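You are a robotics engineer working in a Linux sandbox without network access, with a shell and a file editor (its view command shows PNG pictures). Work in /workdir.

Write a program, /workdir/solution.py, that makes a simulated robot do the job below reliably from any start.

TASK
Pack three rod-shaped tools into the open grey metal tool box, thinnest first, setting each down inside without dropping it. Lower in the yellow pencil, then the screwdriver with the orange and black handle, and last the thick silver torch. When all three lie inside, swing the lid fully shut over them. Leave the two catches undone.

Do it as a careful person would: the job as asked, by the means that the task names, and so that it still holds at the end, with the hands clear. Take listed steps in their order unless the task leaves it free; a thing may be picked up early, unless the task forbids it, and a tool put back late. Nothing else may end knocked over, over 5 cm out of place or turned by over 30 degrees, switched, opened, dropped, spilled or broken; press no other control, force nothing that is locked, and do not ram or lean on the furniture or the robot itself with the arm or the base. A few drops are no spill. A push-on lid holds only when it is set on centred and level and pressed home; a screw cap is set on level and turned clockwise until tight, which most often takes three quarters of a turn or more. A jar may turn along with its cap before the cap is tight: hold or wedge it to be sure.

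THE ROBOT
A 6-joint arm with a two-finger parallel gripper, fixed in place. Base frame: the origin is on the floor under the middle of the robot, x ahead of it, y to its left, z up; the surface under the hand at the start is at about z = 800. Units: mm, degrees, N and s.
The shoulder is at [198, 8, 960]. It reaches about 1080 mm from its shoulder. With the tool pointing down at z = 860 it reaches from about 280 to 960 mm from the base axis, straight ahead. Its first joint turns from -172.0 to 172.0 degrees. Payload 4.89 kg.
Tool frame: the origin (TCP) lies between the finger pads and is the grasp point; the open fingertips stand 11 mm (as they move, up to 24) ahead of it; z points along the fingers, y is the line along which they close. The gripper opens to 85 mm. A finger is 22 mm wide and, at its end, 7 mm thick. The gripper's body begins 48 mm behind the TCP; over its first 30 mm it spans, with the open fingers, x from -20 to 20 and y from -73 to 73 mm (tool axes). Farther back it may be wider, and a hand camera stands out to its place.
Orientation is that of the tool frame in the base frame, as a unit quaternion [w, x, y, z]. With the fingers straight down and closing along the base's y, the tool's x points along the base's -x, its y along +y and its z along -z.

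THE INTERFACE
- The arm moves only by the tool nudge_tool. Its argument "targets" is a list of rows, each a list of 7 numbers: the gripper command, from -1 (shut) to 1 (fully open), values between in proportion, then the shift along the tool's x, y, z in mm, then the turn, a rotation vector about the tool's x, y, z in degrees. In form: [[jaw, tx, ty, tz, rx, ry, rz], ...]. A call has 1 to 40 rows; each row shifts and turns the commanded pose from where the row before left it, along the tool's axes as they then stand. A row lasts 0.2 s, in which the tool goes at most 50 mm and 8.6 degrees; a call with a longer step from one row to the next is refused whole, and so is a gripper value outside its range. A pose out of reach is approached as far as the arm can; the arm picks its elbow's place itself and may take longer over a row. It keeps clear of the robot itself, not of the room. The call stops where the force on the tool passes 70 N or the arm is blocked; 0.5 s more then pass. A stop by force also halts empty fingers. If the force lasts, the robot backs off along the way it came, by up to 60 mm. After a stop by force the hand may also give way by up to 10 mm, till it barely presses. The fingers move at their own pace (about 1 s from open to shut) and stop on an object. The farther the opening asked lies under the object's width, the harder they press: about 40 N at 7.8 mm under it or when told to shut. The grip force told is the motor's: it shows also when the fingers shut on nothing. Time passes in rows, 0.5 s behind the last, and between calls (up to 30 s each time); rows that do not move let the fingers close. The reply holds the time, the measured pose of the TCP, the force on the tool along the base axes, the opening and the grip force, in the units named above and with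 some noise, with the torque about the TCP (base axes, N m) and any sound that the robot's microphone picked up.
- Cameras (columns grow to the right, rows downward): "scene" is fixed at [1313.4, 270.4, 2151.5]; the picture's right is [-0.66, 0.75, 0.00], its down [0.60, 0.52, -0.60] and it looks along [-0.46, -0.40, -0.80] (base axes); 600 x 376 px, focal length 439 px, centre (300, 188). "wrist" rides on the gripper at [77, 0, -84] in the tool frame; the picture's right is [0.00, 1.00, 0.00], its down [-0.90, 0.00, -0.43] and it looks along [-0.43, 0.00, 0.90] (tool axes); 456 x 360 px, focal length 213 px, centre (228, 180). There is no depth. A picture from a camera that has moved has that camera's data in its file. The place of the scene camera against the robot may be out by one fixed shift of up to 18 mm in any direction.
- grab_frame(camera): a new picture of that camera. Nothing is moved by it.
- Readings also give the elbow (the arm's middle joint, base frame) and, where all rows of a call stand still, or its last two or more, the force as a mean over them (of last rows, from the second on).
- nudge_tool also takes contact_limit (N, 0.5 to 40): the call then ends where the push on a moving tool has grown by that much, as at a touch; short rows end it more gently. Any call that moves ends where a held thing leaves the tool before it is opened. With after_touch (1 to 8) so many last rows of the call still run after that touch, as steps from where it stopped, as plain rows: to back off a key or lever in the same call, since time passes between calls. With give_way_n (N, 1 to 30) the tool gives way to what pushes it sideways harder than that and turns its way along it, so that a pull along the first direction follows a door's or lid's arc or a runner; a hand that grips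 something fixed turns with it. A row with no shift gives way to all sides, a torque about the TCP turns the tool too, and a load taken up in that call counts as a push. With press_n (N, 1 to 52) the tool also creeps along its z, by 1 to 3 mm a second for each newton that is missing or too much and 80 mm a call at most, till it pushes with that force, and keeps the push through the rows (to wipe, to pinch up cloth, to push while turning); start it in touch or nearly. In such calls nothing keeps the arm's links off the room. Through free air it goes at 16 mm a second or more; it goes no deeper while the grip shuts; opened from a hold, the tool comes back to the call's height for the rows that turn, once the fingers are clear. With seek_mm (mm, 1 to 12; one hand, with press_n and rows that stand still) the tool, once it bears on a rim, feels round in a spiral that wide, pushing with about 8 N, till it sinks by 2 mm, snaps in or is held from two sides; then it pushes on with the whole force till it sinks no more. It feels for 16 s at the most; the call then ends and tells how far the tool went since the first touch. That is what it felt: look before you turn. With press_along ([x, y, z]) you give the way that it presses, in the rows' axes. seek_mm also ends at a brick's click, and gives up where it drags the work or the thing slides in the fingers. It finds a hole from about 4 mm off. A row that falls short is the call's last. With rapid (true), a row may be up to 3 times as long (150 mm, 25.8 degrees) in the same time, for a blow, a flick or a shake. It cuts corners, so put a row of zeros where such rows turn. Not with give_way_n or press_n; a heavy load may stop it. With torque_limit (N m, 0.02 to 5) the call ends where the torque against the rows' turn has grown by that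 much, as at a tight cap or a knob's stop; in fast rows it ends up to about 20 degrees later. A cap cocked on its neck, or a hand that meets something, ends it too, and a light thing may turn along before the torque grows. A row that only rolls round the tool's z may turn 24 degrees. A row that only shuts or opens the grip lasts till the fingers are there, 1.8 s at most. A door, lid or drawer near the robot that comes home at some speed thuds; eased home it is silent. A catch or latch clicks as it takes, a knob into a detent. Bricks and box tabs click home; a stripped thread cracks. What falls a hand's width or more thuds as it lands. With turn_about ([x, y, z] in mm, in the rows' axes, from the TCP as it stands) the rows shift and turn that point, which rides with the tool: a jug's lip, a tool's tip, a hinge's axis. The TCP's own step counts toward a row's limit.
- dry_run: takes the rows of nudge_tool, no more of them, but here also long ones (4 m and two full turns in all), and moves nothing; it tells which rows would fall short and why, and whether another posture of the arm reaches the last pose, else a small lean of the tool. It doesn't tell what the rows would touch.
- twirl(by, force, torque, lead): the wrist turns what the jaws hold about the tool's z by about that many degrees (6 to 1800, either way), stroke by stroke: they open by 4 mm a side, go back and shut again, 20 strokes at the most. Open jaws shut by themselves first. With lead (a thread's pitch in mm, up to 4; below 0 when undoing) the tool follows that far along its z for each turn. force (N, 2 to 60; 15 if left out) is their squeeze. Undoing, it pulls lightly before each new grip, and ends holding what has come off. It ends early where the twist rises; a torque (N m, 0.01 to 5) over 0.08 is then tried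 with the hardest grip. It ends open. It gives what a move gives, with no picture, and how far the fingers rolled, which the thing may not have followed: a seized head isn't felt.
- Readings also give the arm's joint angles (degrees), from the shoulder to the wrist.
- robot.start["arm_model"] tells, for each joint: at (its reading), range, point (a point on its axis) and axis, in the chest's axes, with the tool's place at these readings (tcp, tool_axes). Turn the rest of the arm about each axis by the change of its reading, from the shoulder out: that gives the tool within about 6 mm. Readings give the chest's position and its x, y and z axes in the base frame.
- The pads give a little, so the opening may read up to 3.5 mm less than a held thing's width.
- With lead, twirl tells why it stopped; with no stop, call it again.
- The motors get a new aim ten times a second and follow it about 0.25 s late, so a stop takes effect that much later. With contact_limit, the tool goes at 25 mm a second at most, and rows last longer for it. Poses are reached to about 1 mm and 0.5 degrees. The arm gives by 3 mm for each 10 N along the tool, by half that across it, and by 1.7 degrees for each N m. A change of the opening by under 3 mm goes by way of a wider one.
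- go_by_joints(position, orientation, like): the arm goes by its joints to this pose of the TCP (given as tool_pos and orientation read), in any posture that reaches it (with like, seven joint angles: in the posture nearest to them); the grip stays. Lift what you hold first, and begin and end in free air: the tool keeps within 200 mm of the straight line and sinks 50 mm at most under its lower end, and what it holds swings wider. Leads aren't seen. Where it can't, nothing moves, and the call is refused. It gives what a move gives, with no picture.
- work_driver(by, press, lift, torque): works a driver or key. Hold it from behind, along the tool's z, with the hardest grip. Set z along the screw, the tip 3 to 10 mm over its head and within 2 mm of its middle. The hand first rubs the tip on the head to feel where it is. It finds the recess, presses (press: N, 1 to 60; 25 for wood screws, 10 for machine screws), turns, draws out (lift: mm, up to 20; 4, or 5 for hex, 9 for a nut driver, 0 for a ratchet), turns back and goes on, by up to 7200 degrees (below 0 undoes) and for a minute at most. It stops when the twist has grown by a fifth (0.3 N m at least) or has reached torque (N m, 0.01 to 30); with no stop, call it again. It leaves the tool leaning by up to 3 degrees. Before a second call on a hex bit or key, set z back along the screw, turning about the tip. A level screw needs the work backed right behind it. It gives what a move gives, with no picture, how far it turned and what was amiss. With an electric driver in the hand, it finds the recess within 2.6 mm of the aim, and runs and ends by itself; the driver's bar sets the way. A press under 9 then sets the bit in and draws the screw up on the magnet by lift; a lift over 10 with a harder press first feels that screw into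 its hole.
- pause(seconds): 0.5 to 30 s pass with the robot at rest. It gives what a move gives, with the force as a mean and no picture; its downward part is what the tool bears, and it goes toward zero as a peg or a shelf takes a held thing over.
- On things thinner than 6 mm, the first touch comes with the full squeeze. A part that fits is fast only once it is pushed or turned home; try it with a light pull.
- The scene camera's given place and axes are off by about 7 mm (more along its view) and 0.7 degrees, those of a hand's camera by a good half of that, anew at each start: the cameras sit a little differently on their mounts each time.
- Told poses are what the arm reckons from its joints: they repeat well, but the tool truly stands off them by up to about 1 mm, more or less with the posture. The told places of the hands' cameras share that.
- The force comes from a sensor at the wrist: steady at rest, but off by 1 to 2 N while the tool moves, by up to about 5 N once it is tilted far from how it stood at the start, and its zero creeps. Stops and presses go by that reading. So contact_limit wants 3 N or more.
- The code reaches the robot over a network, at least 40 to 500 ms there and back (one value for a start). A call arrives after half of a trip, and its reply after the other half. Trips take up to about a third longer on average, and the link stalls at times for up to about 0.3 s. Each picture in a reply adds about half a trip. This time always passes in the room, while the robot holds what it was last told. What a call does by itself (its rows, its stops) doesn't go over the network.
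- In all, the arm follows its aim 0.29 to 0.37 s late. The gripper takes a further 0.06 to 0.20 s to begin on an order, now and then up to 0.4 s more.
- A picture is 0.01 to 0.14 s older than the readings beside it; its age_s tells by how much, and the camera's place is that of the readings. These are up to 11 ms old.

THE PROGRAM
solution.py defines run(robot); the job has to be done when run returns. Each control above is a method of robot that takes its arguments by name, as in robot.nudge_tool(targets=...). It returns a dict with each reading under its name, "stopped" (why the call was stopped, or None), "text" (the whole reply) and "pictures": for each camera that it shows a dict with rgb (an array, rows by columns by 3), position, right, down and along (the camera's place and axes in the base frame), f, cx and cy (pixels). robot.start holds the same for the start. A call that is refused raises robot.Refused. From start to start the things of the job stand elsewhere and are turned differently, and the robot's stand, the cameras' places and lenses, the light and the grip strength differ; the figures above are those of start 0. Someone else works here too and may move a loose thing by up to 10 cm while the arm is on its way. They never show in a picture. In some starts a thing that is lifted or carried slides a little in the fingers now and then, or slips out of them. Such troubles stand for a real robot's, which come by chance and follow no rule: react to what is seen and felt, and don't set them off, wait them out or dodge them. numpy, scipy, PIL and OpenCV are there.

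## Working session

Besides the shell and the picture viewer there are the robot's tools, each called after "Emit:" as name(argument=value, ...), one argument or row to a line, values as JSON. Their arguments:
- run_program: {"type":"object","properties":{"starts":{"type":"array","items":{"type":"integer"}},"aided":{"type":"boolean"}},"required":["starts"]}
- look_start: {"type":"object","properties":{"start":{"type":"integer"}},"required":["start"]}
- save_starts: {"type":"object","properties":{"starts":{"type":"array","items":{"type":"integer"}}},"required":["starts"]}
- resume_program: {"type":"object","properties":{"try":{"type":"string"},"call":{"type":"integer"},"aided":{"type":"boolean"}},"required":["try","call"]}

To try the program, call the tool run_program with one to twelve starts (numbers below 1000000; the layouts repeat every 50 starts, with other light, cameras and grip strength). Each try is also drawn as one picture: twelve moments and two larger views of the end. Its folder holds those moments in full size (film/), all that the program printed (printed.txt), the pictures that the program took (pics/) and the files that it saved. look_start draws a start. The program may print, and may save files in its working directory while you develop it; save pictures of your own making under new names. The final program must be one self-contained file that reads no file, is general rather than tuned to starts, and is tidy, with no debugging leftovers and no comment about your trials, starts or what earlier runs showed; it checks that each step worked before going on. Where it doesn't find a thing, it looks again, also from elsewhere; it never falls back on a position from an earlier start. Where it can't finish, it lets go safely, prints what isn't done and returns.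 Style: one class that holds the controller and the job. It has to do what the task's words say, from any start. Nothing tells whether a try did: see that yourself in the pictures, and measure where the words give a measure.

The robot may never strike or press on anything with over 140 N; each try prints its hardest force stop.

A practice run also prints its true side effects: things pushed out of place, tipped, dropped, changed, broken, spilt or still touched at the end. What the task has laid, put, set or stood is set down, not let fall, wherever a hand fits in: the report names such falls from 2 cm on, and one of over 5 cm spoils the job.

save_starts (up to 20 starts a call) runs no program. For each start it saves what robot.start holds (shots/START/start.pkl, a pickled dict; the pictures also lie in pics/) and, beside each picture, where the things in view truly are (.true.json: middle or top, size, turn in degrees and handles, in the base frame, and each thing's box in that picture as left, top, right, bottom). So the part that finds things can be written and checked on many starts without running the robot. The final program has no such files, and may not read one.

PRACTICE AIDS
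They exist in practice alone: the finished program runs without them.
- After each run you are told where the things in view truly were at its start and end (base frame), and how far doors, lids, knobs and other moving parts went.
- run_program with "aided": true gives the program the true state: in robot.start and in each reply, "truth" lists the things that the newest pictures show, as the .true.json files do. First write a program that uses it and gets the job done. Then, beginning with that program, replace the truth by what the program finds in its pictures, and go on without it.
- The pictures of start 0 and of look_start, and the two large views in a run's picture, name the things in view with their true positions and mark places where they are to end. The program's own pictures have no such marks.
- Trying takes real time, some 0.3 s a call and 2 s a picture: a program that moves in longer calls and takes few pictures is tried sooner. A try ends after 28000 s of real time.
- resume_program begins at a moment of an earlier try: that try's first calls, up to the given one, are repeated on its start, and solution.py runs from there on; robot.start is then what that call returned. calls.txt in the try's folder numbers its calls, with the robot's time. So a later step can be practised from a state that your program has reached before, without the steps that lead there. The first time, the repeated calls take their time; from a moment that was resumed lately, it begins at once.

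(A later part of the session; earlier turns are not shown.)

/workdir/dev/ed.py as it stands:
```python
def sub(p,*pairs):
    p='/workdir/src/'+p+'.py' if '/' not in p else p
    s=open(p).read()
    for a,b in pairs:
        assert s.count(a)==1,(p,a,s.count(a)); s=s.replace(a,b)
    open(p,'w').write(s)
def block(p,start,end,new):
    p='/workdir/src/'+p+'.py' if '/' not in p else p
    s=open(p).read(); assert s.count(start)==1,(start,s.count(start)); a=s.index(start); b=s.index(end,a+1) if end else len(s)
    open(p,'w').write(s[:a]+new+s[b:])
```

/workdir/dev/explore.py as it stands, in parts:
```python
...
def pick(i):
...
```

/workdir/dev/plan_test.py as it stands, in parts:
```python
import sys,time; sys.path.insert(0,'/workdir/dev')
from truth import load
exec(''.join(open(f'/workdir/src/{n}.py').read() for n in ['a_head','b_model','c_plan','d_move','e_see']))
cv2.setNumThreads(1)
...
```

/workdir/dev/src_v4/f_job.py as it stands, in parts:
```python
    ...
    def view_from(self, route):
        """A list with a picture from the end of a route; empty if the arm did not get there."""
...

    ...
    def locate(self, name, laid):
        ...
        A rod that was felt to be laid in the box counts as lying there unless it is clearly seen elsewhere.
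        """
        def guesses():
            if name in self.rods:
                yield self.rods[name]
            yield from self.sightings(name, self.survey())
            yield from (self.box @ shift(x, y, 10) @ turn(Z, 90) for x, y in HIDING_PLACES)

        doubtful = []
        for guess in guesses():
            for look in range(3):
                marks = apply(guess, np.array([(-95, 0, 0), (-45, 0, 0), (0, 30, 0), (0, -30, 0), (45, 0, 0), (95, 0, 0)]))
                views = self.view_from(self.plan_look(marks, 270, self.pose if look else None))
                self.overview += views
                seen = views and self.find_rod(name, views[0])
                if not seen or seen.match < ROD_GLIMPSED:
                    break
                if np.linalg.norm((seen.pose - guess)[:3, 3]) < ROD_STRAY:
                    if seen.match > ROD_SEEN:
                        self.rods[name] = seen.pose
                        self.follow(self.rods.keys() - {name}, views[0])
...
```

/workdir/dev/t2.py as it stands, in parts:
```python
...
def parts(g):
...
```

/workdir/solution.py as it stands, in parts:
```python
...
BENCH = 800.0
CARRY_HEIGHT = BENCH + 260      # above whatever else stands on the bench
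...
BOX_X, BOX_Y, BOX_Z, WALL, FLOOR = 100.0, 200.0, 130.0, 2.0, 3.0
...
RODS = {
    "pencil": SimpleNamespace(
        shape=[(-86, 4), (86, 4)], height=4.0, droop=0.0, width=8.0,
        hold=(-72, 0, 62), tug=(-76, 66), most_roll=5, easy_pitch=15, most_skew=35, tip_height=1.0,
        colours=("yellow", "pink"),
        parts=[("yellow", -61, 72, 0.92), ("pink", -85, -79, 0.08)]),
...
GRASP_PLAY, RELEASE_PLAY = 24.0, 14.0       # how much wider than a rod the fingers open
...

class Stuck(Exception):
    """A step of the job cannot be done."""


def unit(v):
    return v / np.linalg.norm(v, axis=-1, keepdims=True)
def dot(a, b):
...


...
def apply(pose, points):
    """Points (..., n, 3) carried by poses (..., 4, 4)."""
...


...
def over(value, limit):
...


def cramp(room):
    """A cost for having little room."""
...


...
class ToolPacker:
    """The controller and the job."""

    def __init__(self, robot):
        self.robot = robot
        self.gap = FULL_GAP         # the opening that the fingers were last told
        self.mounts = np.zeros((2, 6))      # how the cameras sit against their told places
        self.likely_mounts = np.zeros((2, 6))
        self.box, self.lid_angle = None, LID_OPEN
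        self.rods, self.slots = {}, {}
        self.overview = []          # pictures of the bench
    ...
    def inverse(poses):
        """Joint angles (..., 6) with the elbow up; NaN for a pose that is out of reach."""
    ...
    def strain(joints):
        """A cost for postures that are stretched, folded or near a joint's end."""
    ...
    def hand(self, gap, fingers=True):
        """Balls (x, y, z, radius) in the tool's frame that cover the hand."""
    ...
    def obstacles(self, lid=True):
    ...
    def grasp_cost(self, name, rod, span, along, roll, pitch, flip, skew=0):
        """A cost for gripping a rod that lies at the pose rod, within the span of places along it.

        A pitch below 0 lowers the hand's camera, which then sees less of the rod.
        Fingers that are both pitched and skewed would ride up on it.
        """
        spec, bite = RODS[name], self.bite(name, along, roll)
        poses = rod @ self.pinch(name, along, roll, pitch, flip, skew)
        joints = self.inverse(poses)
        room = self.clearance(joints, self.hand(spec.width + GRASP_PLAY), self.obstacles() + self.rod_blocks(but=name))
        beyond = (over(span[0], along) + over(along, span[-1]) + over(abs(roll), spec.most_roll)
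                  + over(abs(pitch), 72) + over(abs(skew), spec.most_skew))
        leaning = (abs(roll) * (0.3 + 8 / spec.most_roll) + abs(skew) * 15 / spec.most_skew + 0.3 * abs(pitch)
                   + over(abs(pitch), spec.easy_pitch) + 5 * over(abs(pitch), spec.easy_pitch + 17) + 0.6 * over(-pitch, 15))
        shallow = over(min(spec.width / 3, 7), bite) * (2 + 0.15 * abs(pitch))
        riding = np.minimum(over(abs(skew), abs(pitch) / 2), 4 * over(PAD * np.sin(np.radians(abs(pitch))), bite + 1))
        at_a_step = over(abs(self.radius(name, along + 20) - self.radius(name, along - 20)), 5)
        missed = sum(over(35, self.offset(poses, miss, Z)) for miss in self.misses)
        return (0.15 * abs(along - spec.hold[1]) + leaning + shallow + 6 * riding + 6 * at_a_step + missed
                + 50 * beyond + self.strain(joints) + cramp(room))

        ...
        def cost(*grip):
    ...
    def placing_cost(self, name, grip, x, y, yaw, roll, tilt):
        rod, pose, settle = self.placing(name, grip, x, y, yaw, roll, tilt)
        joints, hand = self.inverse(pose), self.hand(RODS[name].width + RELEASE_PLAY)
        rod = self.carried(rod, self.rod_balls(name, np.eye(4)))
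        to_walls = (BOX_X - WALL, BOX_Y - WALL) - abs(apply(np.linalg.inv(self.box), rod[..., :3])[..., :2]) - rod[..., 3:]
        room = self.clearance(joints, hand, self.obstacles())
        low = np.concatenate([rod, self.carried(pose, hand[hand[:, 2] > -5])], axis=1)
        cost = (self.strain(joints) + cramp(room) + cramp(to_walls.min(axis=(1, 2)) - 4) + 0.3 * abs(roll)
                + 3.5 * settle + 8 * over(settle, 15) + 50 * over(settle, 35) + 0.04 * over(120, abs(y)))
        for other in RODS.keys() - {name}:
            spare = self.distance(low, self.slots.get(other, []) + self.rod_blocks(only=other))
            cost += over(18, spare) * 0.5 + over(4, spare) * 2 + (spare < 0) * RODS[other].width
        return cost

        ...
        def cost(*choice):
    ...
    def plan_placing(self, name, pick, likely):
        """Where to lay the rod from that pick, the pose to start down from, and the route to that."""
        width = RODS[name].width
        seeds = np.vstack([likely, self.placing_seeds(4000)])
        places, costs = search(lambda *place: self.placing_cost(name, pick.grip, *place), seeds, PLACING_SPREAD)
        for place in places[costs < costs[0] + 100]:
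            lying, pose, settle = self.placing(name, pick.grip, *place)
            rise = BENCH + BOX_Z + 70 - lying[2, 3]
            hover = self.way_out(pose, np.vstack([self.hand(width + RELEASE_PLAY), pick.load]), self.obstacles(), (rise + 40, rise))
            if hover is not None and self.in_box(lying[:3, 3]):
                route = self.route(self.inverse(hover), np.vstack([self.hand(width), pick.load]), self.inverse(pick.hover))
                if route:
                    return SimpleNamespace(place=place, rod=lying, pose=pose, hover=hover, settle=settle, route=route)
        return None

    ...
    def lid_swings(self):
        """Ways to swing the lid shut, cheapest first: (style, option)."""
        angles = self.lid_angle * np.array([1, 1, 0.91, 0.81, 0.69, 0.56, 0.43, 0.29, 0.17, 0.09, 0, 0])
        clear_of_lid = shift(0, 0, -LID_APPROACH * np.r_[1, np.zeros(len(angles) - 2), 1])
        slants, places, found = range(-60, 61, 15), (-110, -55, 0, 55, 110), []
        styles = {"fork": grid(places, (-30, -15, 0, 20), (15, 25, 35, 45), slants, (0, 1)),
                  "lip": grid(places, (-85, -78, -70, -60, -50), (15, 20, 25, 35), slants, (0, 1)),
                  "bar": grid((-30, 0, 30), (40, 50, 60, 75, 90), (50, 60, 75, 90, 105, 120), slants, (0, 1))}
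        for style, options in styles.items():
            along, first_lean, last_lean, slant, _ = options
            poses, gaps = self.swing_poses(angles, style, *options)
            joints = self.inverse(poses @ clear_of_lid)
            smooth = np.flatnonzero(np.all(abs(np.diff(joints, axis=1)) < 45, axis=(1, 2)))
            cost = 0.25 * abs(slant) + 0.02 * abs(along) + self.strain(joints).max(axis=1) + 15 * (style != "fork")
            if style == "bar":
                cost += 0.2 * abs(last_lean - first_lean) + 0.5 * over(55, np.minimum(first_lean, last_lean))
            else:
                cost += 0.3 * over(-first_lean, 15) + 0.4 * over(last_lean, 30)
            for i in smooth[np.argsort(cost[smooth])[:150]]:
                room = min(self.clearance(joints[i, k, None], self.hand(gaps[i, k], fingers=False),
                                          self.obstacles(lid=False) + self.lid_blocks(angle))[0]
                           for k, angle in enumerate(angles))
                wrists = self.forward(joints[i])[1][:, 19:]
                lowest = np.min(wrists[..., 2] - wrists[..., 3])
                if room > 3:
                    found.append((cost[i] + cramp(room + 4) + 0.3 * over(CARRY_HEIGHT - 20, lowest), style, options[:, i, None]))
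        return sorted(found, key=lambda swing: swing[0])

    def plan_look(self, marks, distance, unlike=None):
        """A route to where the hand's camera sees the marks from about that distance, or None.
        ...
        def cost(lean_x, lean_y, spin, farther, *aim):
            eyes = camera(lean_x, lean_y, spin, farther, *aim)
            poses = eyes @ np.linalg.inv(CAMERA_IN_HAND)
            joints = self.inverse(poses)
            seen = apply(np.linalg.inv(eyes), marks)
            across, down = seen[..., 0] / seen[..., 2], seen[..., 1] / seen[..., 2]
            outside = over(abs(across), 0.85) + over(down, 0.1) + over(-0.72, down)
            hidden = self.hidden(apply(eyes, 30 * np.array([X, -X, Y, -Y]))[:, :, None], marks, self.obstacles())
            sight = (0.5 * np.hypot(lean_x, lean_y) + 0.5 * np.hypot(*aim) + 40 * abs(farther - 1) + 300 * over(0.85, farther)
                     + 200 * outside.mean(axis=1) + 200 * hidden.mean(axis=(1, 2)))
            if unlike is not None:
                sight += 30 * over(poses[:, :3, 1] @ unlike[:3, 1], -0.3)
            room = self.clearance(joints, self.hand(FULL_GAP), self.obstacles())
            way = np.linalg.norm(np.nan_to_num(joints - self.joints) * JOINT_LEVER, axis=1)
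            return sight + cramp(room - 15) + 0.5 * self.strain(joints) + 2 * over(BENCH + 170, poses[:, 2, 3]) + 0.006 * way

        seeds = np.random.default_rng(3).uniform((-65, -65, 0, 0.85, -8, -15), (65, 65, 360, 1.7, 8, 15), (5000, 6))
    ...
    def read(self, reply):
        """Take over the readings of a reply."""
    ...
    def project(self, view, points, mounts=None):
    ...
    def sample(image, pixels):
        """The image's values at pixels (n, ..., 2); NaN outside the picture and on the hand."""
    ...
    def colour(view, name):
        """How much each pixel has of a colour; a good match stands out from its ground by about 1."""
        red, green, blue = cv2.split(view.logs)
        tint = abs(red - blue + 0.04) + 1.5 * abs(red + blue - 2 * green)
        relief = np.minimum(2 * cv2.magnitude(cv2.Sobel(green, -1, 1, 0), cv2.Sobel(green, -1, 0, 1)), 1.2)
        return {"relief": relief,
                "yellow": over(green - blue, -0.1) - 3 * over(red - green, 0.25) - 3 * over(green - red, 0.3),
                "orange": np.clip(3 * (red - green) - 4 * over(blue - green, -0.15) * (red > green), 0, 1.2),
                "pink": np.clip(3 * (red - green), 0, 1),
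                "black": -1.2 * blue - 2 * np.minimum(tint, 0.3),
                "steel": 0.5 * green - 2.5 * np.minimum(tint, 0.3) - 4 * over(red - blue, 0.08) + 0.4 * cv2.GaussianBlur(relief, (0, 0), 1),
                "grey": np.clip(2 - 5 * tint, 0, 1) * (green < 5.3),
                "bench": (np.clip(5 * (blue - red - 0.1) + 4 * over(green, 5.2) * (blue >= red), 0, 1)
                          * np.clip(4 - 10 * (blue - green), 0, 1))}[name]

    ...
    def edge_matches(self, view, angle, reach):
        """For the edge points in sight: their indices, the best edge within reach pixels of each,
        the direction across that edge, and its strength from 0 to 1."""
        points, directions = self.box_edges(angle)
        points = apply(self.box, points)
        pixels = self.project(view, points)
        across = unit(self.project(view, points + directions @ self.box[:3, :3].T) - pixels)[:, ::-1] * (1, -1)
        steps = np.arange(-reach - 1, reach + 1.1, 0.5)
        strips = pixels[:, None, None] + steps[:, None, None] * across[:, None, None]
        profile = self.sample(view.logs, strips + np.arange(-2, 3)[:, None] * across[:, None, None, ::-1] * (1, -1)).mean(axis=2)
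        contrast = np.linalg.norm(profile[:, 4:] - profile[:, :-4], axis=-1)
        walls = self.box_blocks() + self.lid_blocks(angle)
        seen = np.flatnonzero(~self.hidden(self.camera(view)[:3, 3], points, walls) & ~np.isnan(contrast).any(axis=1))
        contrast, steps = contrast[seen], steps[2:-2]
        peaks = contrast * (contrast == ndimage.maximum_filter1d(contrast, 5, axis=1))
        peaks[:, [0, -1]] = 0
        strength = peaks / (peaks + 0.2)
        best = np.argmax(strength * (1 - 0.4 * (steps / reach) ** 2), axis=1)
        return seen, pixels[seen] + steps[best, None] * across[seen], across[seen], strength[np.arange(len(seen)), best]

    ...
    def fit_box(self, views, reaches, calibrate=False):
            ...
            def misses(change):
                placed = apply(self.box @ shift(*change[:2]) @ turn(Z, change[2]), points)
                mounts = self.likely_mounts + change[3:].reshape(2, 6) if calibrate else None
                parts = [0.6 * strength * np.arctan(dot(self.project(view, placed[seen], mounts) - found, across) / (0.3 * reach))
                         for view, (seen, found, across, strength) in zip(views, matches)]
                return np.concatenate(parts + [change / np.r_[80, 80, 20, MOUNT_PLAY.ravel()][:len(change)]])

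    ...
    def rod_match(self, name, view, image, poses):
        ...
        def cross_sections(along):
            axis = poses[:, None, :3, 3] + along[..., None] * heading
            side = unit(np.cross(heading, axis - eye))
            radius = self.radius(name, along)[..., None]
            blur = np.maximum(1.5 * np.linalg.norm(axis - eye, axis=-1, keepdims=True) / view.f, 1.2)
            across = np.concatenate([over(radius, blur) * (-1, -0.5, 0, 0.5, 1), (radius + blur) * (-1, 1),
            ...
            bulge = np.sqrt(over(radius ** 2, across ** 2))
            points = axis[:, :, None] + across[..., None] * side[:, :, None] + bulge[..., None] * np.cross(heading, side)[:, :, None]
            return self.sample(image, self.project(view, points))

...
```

```bash
cd /workdir; cat > /tmp/e7.py <<'EOF'
import sys,re; sys.path.insert(0,'/workdir/dev')
from ed import *
sub('a_head',('''class Stuck(Exception):
    """A step of the job cannot be done."""


''',''),('''    """The controller and the job."""
''','''    """The controller and the job. A step that cannot be done raises RuntimeError."""
'''))
p='/workdir/src/f_job.py'; s=open(p).read().replace('Stuck','RuntimeError'); open(p,'w').write(s)
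sub('c_plan',
("""        leaning = (abs(roll) * (0.3 + 8 / spec.most_roll) + abs(skew) * 15 / spec.most_skew + 0.3 * abs(pitch)
                   + over(abs(pitch), spec.easy_pitch) + 5 * over(abs(pitch), spec.easy_pitch + 17) + 0.6 * over(-pitch, 15))
""","""        leaning = (abs(roll) * (0.3 + 8 / spec.most_roll) + abs(skew) * 15 / spec.most_skew
                   + 0.3 * abs(pitch) + 0.6 * over(-pitch, 15)
                   + over(abs(pitch), spec.easy_pitch) + 5 * over(abs(pitch), spec.easy_pitch + 17))
"""),
("""        to_walls = (BOX_X - WALL, BOX_Y - WALL) - abs(apply(np.linalg.inv(self.box), rod[..., :3])[..., :2]) - rod[..., 3:]
""","""        off_middle = abs(apply(np.linalg.inv(self.box), rod[..., :3])[..., :2])
        to_walls = (BOX_X - WALL, BOX_Y - WALL) - off_middle - rod[..., 3:]
"""),
("""        width = RODS[name].width
        seeds = np.vstack([likely""","""        closed, opened = (np.vstack([self.hand(RODS[name].width + play), pick.load]) for play in (0, RELEASE_PLAY))
        seeds = np.vstack([likely"""),
("np.vstack([self.hand(width + RELEASE_PLAY), pick.load]), self.obstacles(), (rise","opened, self.obstacles(), (rise"),
("np.vstack([self.hand(width), pick.load]), self.inverse(pick.hover))","closed, self.inverse(pick.hover))"),
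("""                    found.append((cost[i] + cramp(room + 4) + 0.3 * over(CARRY_HEIGHT - 20, lowest), style, options[:, i, None]))
""","""                    total = cost[i] + cramp(room + 4) + 0.3 * over(CARRY_HEIGHT - 20, lowest)
                    found.append((total, style, options[:, i, None]))
"""),
("Ways to swing the lid shut, cheapest first: (style, option).","Ways to swing the lid shut, cheapest first: (cost, style, option)."),
("""            sight = (0.5 * np.hypot(lean_x, lean_y) + 0.5 * np.hypot(*aim) + 40 * abs(farther - 1) + 300 * over(0.85, farther)
                     + 200 * outside""","""            sight = (0.5 * np.hypot(lean_x, lean_y) + 0.5 * np.hypot(*aim) + 40 * abs(farther - 1)
                     + 300 * over(0.85, farther) + 200 * outside"""),
("""            return sight + cramp(room - 15) + 0.5 * self.strain(joints) + 2 * over(BENCH + 170, poses[:, 2, 3]) + 0.006 * way
""","""            too_low = over(BENCH + 170, poses[:, 2, 3])
            return sight + cramp(room - 15) + 0.5 * self.strain(joints) + 2 * too_low + 0.006 * way
"""))
sub('e_see',
("""                "steel": 0.5 * green - 2.5 * np.minimum(tint, 0.3) - 4 * over(red - blue, 0.08) + 0.4 * cv2.GaussianBlur(relief, (0, 0), 1),
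""","""                "steel": (0.5 * green - 2.5 * np.minimum(tint, 0.3) - 4 * over(red - blue, 0.08)
                          + 0.4 * cv2.GaussianBlur(relief, (0, 0), 1)),
"""),
("""        profile = self.sample(view.logs, strips + np.arange(-2, 3)[:, None] * across[:, None, None, ::-1] * (1, -1)).mean(axis=2)
""","""        strips = strips + np.arange(-2, 3)[:, None] * across[:, None, None, ::-1] * (1, -1)
        profile = self.sample(view.logs, strips).mean(axis=2)
"""),
("""                parts = [0.6 * strength * np.arctan(dot(self.project(view, placed[seen], mounts) - found, across) / (0.3 * reach))
                         for view, (seen, found, across, strength) in zip(views, matches)]
""","""                parts = []
                for view, (seen, found, across, strength) in zip(views, matches):
                    miss = dot(self.project(view, placed[seen], mounts) - found, across)
                    parts.append(0.6 * strength * np.arctan(miss / (0.3 * reach)))
"""),
("""            points = axis[:, :, None] + across[..., None] * side[:, :, None] + bulge[..., None] * np.cross(heading, side)[:, :, None]
""","""            front = np.cross(heading, side)
            points = axis[:, :, None] + across[..., None] * side[:, :, None] + bulge[..., None] * front[:, :, None]
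"""))
sub('f_job',
("""                marks = apply(guess, np.array([(-95, 0, 0), (-45, 0, 0), (0, 30, 0), (0, -30, 0), (45, 0, 0), (95, 0, 0)]))
                views = self.view_from(self.plan_look(marks, 270,""","""                views = self.view_from(self.plan_look(apply(guess, marks), 270,"""),
("""        doubtful = []
""","""        marks = np.array([(-95, 0, 0), (-45, 0, 0), (0, 30, 0), (0, -30, 0), (45, 0, 0), (95, 0, 0)])
        doubtful = []
"""))
# one blank line between the sections
for n in ['a_head','b_model','c_plan','d_move','e_see','f_job']:
    p=f'/workdir/src/{n}.py'; s=open(p).read().strip('\n'); open(p,'w').write(s+('\n' if n=='f_job' else '\n\n'))
EOF
python3 /tmp/e7.py; dev/build.sh final; awk 'length>122' solution.py | wc -l; grep -n -B2 -A2 -- "# ------" solution.py | grep -c '^[0-9]*-$'; grep -n "^class\|open(\|Stuck" solution.py; cd dev; OMP_NUM_THREADS=1 python3 plan_test.py 20 23; cp -r ../src src_v5; md5sum ../solution.py
```

```text
0
12
158:class ToolPacker:
20 | 61,0,-3> L15 r5 | DRAG(22,-8,-10,0,0 by 73,27) -38,-11,-14> L9 r6 | -30,-9,27> r6 18s
23 | DRAG(-21,5,-31,0,-15 by 58,50) 49,1,-3> | -21,0,-24> | -19,0,14> 24s
27e68a4f359d0295890cf1116cee20c6  ../solution.py
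```

Emit:
run_program(
  starts=[412,413,414,415,416,417,418,419,420,421],
)

```text
start 412: the program ran to its end; ended at 338 s after 106 calls; force stops 0; side effects: none; picture: runs/027_start412/film.png
truly, at the start (base frame, mm): pencil middle [288.0, -353.0, 804.0], turned 19.0 degrees; tool box middle [450.0, -651.0, 866.0], turned -90.0 degrees; cross screwdriver middle [519.0, -836.0, 815.0], turned -171.0 degrees; torch middle [369.0, -180.0, 822.0], turned 147.0 degrees; tool box lid middle [450.0, -810.0, 1025.0], turned to 105.0 degrees (shut 0.0, open 105.0); right tool box catch middle [340.0, -520.0, 891.0], turned to 80.0 degrees (shut 0.0, open 80.0)
truly, at the end (base frame, mm): tool box middle [450.0, -651.0, 866.0], turned -90.0 degrees; tool box lid middle [450.0, -646.0, 962.0], turned to -0.0 degrees (shut 0.0, open 105.0); right tool box catch middle [340.0, -520.0, 891.0], turned to 80.0 degrees (shut 0.0, open 80.0); left tool box catch middle [560.0, -520.0, 891.0], turned to 80.0 degrees (shut 0.0, open 80.0)
truly, parts that move: tool box lid turns from 0 (shut) to 105 (open) degrees: 105 at the start, -0 to 105 on the way, -0 at the end; right tool box catch turns from 0 (shut) to 80 (open) degrees: 80 at the start, 80 to 80 on the way, 80 at the end; left tool box catch turns from 0 (shut) to 80 (open) degrees: 80 at the start, 80 to 80 on the way, 80 at the end; meter on key slides from 0 (shut) to 2 (open) mm: -0 at the start, -0 to -0 on the way, -0 at the end; gauge plunger slides from 0 (shut) to 40 (open) mm: -0 at the start, -0 to -0 on the way, -0 at the end
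The three tools lie in the box and its lid is shut.

start 413: the program ran to its end; ended at 470 s after 137 calls; force stops 0; side effects: none; picture: runs/027_start413/film.png
truly, at the start (base frame, mm): pencil middle [443.0, 443.0, 804.0], turned -68.0 degrees; tool box middle [811.0, 395.0, 866.0], turned -44.0 degrees; cross screwdriver middle [1019.0, -186.0, 815.0], turned -35.0 degrees; torch middle [264.0, 473.0, 822.0], turned -47.0 degrees; tool box lid middle [926.0, 283.0, 1025.0], turned to 105.0 degrees (shut 0.0, open 105.0)
truly, at the end (base frame, mm): tool box middle [811.0, 395.0, 866.0], turned -44.0 degrees; tool box lid middle [808.0, 398.0, 962.0], turned to -0.0 degrees (shut 0.0, open 105.0); right tool box catch middle [641.0, 407.0, 891.0], turned to 80.0 degrees (shut 0.0, open 80.0); left tool box catch middle [795.0, 565.0, 891.0], turned to 80.0 degrees (shut 0.0, open 80.0)
truly, parts that move: tool box lid turns from 0 (shut) to 105 (open) degrees: 105 at the start, -0 to 105 on the way, -0 at the end; right tool box catch turns from 0 (shut) to 80 (open) degrees: 80 at the start, 80 to 80 on the way, 80 at the end; left tool box catch turns from 0 (shut) to 80 (open) degrees: 80 at the start, 80 to 80 on the way, 80 at the end; gauge plunger slides from 0 (shut) to 40 (open) mm: -0 at the start, -0 to -0 on the way, -0 at the end; meter on key slides from 0 (shut) to 2 (open) mm: -0 at the start, -0 to -0 on the way, -0 at the end; gauge on key slides from 0 (shut) to 2 (open) mm: -0 at the start, -0 to -0 on the way, -0 at the end
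The three tools lie in the box and its lid is shut.

start 414: the program ran to its end; ended at 418 s after 120 calls; force stops 0; side effects: none; picture: runs/027_start414/film.png
truly, at the start (base frame, mm): pencil middle [267.0, -335.0, 804.0], turned 58.0 degrees; tool box middle [450.0, -651.0, 866.0], turned -90.0 degrees; cross screwdriver middle [465.0, -843.0, 815.0], turned 26.0 degrees; torch middle [353.0, -155.0, 822.0], turned 126.0 degrees; tool box lid middle [450.0, -810.0, 1025.0], turned to 105.0 degrees (shut 0.0, open 105.0)
truly, at the end (base frame, mm): tool box middle [450.0, -651.0, 866.0], turned -90.0 degrees; tool box lid middle [450.0, -646.0, 962.0], turned to -0.0 degrees (shut 0.0, open 105.0); right tool box catch middle [340.0, -520.0, 891.0], turned to 80.0 degrees (shut 0.0, open 80.0); left tool box catch middle [560.0, -520.0, 891.0], turned to 80.0 degrees (shut 0.0, open 80.0)
truly, parts that move: tool box lid turns from 0 (shut) to 105 (open) degrees: 105 at the start, -0 to 105 on the way, -0 at the end; right tool box catch turns from 0 (shut) to 80 (open) degrees: 80 at the start, 80 to 80 on the way, 80 at the end; left tool box catch turns from 0 (shut) to 80 (open) degrees: 80 at the start, 80 to 80 on the way, 80 at the end; meter on key slides from 0 (shut) to 2 (open) mm: -0 at the start, -0 to -0 on the way, -0 at the end; gauge plunger slides from 0 (shut) to 40 (open) mm: -0 at the start, -0 to -0 on the way, -0 at the end
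The three tools lie in the box and its lid is shut.

start 415: the program ran to its end; ended at 349 s after 107 calls; force stops 0; side effects: none; picture: runs/027_start415/film.png
truly, at the start (base frame, mm): pencil middle [692.0, 8.0, 804.0], turned -171.0 degrees; tool box middle [692.0, -255.0, 866.0], turned 98.0 degrees; cross screwdriver middle [557.0, -622.0, 815.0], turned -119.0 degrees; torch middle [641.0, 162.0, 822.0], turned 64.0 degrees; tool box lid middle [669.0, -96.0, 1025.0], turned to 105.0 degrees (shut 0.0, open 105.0)
truly, at the end (base frame, mm): tool box middle [692.0, -255.0, 866.0], turned 98.0 degrees; tool box lid middle [693.0, -260.0, 962.0], turned to -0.0 degrees (shut 0.0, open 105.0); left tool box catch middle [601.0, -399.0, 891.0], turned to 80.0 degrees (shut 0.0, open 80.0); right tool box catch middle [819.0, -368.0, 891.0], turned to 80.0 degrees (shut 0.0, open 80.0)
truly, parts that move: tool box lid turns from 0 (shut) to 105 (open) degrees: 105 at the start, -0 to 105 on the way, -0 at the end; left tool box catch turns from 0 (shut) to 80 (open) degrees: 80 at the start, 80 to 80 on the way, 80 at the end; right tool box catch turns from 0 (shut) to 80 (open) degrees: 80 at the start, 80 to 80 on the way, 80 at the end; meter on key slides from 0 (shut) to 2 (open) mm: -0 at the start, -0 to -0 on the way, -0 at the end
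The three tools lie in the box and its lid is shut.

start 416: the program ran to its end; ended at 307 s after 94 calls; force stops 0; side effects: none; picture: runs/027_start416/film.png
truly, at the start (base frame, mm): pencil middle [521.0, -429.0, 804.0], turned 41.0 degrees; tool box middle [389.0, -835.0, 866.0], turned -49.0 degrees; cross screwdriver middle [-13.0, -824.0, 815.0], turned 125.0 degrees; torch middle [656.0, -363.0, 822.0], turned 45.0 degrees; tool box lid middle [494.0, -956.0, 1025.0], turned to 105.0 degrees (shut 0.0, open 105.0)
truly, at the end (base frame, mm): tool box middle [389.0, -835.0, 866.0], turned -49.0 degrees; tool box lid middle [385.0, -832.0, 962.0], turned to -0.0 degrees (shut 0.0, open 105.0); left tool box catch middle [386.0, -665.0, 891.0], turned to 80.0 degrees (shut 0.0, open 80.0); right tool box catch middle [220.0, -809.0, 891.0], turned to 80.0 degrees (shut 0.0, open 80.0)
truly, parts that move: tool box lid turns from 0 (shut) to 105 (open) degrees: 105 at the start, -0 to 105 on the way, -0 at the end; left tool box catch turns from 0 (shut) to 80 (open) degrees: 80 at the start, 80 to 80 on the way, 80 at the end; right tool box catch turns from 0 (shut) to 80 (open) degrees: 80 at the start, 80 to 80 on the way, 80 at the end; gauge plunger slides from 0 (shut) to 40 (open) mm: -0 at the start, -0 to -0 on the way, -0 at the end; meter on key slides from 0 (shut) to 2 (open) mm: -0 at the start, -0 to -0 on the way, -0 at the end
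The three tools lie in the box and its lid is shut.

start 417: the program ran to its end; ended at 298 s after 91 calls; force stops 0; side effects: none; picture: runs/027_start417/film.png
truly, at the start (base frame, mm): pencil middle [391.0, 452.0, 804.0], turned 147.0 degrees; tool box middle [783.0, 344.0, 866.0], turned 38.0 degrees; cross screwdriver middle [1045.0, -28.0, 815.0], turned -101.0 degrees; torch middle [348.0, 650.0, 822.0], turned -176.0 degrees; tool box lid middle [910.0, 441.0, 1025.0], turned to 105.0 degrees (shut 0.0, open 105.0)
truly, at the end (base frame, mm): tool box middle [783.0, 344.0, 866.0], turned 38.0 degrees; tool box lid middle [779.0, 341.0, 962.0], turned to -0.0 degrees (shut 0.0, open 105.0); left tool box catch middle [612.0, 351.0, 891.0], turned to 80.0 degrees (shut 0.0, open 80.0); right tool box catch middle [746.0, 177.0, 891.0], turned to 80.0 degrees (shut 0.0, open 80.0)
truly, parts that move: tool box lid turns from 0 (shut) to 105 (open) degrees: 105 at the start, -0 to 105 on the way, -0 at the end; right tool box catch turns from 0 (shut) to 80 (open) degrees: 80 at the start, 80 to 80 on the way, 80 at the end; left tool box catch turns from 0 (shut) to 80 (open) degrees: 80 at the start, 80 to 80 on the way, 80 at the end; gauge plunger slides from 0 (shut) to 40 (open) mm: -0 at the start, -0 to -0 on the way, -0 at the end; meter on key slides from 0 (shut) to 2 (open) mm: -0 at the start, -0 to -0 on the way, -0 at the end
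The three tools lie in the box and its lid is shut.

start 418: the program ran to its end; ended at 340 s after 90 calls; force stops 0; side effects: none; picture: runs/027_start418/film.png
truly, at the start (base frame, mm): pencil middle [689.0, -365.0, 804.0], turned 46.0 degrees; tool box middle [490.0, -661.0, 866.0], turned 48.0 degrees; cross screwdriver middle [15.0, -880.0, 815.0], turned -156.0 degrees; torch middle [857.0, -215.0, 822.0], turned -120.0 degrees; tool box lid middle [597.0, -542.0, 1025.0], turned to 105.0 degrees (shut 0.0, open 105.0)
truly, at the end (base frame, mm): tool box middle [490.0, -661.0, 866.0], turned 48.0 degrees; tool box lid middle [487.0, -664.0, 962.0], turned to -0.0 degrees (shut 0.0, open 105.0); left tool box catch middle [321.0, -685.0, 891.0], turned to 80.0 degrees (shut 0.0, open 80.0); right tool box catch middle [485.0, -831.0, 891.0], turned to 80.0 degrees (shut 0.0, open 80.0)
truly, parts that move: tool box lid turns from 0 (shut) to 105 (open) degrees: 105 at the start, -0 to 105 on the way, -0 at the end; left tool box catch turns from 0 (shut) to 80 (open) degrees: 80 at the start, 80 to 80 on the way, 80 at the end; gauge plunger slides from 0 (shut) to 40 (open) mm: -0 at the start, -0 to -0 on the way, -0 at the end; right tool box catch turns from 0 (shut) to 80 (open) degrees: 80 at the start, 80 to 80 on the way, 80 at the end
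The three tools lie in the box and its lid is shut.

start 419: the program ran to its end; ended at 305 s after 90 calls; force stops 0; side effects: none; picture: runs/027_start419/film.png
truly, at the start (base frame, mm): pencil middle [625.0, 31.0, 804.0], turned -87.0 degrees; tool box middle [609.0, -379.0, 866.0], turned 47.0 degrees; cross screwdriver middle [175.0, -416.0, 815.0], turned 174.0 degrees; torch middle [917.0, 111.0, 822.0], turned 13.0 degrees; tool box lid middle [719.0, -263.0, 1025.0], turned to 105.0 degrees (shut 0.0, open 105.0)
truly, at the end (base frame, mm): tool box middle [609.0, -379.0, 866.0], turned 47.0 degrees; tool box lid middle [606.0, -383.0, 962.0], turned to -0.0 degrees (shut 0.0, open 105.0); left tool box catch middle [440.0, -399.0, 891.0], turned to 80.0 degrees (shut 0.0, open 80.0); right tool box catch middle [600.0, -550.0, 891.0], turned to 80.0 degrees (shut 0.0, open 80.0); gauge plunger middle [820.0, -580.0, 962.0], slid to -0.0 (shut 0.0, open 40.0)
truly, parts that move: tool box lid turns from 0 (shut) to 105 (open) degrees: 105 at the start, -0 to 105 on the way, -0 at the end; left tool box catch turns from 0 (shut) to 80 (open) degrees: 80 at the start, 80 to 80 on the way, 80 at the end; right tool box catch turns from 0 (shut) to 80 (open) degrees: 80 at the start, 80 to 80 on the way, 80 at the end; gauge plunger slides from 0 (shut) to 40 (open) mm: -0 at the start, -0 to -0 on the way, -0 at the end; gauge on key slides from 0 (shut) to 2 (open) mm: -0 at the start, -0 to -0 on the way, -0 at the end
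The three tools lie in the box and its lid is shut.

start 420: the program ran to its end; ended at 355 s after 105 calls; force stops 0; side effects: none; picture: runs/027_start420/film.png
truly, at the start (base frame, mm): pencil middle [475.0, 545.0, 804.0], turned 28.0 degrees; tool box middle [606.0, 228.0, 866.0], turned -137.0 degrees; cross screwdriver middle [945.0, -16.0, 815.0], turned 173.0 degrees; torch middle [191.0, 723.0, 822.0], turned -31.0 degrees; tool box lid middle [489.0, 120.0, 1025.0], turned to 105.0 degrees (shut 0.0, open 105.0)
truly, at the end (base frame, mm): tool box middle [606.0, 228.0, 866.0], turned -137.0 degrees; tool box lid middle [609.0, 232.0, 962.0], turned to -0.0 degrees (shut 0.0, open 105.0); left tool box catch middle [776.0, 237.0, 891.0], turned to 80.0 degrees (shut 0.0, open 80.0); right tool box catch middle [626.0, 398.0, 891.0], turned to 80.0 degrees (shut 0.0, open 80.0)
truly, parts that move: tool box lid turns from 0 (shut) to 105 (open) degrees: 105 at the start, -0 to 105 on the way, -0 at the end; left tool box catch turns from 0 (shut) to 80 (open) degrees: 80 at the start, 80 to 80 on the way, 80 at the end; right tool box catch turns from 0 (shut) to 80 (open) degrees: 80 at the start, 80 to 80 on the way, 80 at the end; meter on key slides from 0 (shut) to 2 (open) mm: -0 at the start, -0 to -0 on the way, -0 at the end
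The three tools lie in the box and its lid is shut.

start 421: the program ran to its end; ended at 376 s after 116 calls; force stops 0; side effects: none; picture: runs/027_start421/film.png
truly, at the start (base frame, mm): pencil middle [346.0, -481.0, 804.0], turned -45.0 degrees; tool box middle [265.0, -671.0, 866.0], turned 56.0 degrees; cross screwdriver middle [147.0, -908.0, 815.0], turned -76.0 degrees; torch middle [443.0, -342.0, 822.0], turned 112.0 degrees; tool box lid middle [355.0, -539.0, 1025.0], turned to 105.0 degrees (shut 0.0, open 105.0)
truly, at the end (base frame, mm): tool box middle [265.0, -671.0, 866.0], turned 56.0 degrees; tool box lid middle [262.0, -675.0, 962.0], turned to -0.0 degrees (shut 0.0, open 105.0); left tool box catch middle [100.0, -717.0, 891.0], turned to 80.0 degrees (shut 0.0, open 80.0); right tool box catch middle [282.0, -841.0, 891.0], turned to 80.0 degrees (shut 0.0, open 80.0)
truly, parts that move: tool box lid turns from 0 (shut) to 105 (open) degrees: 105 at the start, -0 to 105 on the way, -0 at the end; right tool box catch turns from 0 (shut) to 80 (open) degrees: 80 at the start, 80 to 80 on the way, 80 at the end; left tool box catch turns from 0 (shut) to 80 (open) degrees: 80 at the start, 80 to 80 on the way, 80 at the end; meter on key slides from 0 (shut) to 2 (open) mm: -0 at the start, -0 to -0 on the way, -0 at the end; gauge plunger slides from 0 (shut) to 40 (open) mm: -0 at the start, -0 to -0 on the way, -0 at the end
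The three tools lie in the box and its lid is shut.
```

```bash
cd /workdir; md5sum solution.py; ls runs/027_start412/pics | tail -8; cat > dev/last_open.py <<'EOF'
import glob,sys,cv2,numpy as np
ims=[]
for r in sorted(glob.glob(f'/workdir/runs/{sys.argv[1]}_*')):
    f=sorted(glob.glob(r+'/pics/*wrist.png'))[-3]; im=cv2.imread(f)[:250,40:416].copy()
    cv2.putText(im,r[-3:],(3,18),0,0.6,(0,255,255),2); ims.append(im)
while len(ims)%4: ims.append(ims[0]*0)
cv2.imwrite('/workdir/dev/v.png',np.vstack([np.hstack(ims[i:i+4]) for i in range(0,len(ims),4)]))
EOF
python3 dev/last_open.py 027
```

```text
27e68a4f359d0295890cf1116cee20c6  solution.py
116_wrist.json
116_wrist.png
118_wrist.json
118_wrist.png
131_wrist.json
131_wrist.png
134_wrist.json
134_wrist.png
```

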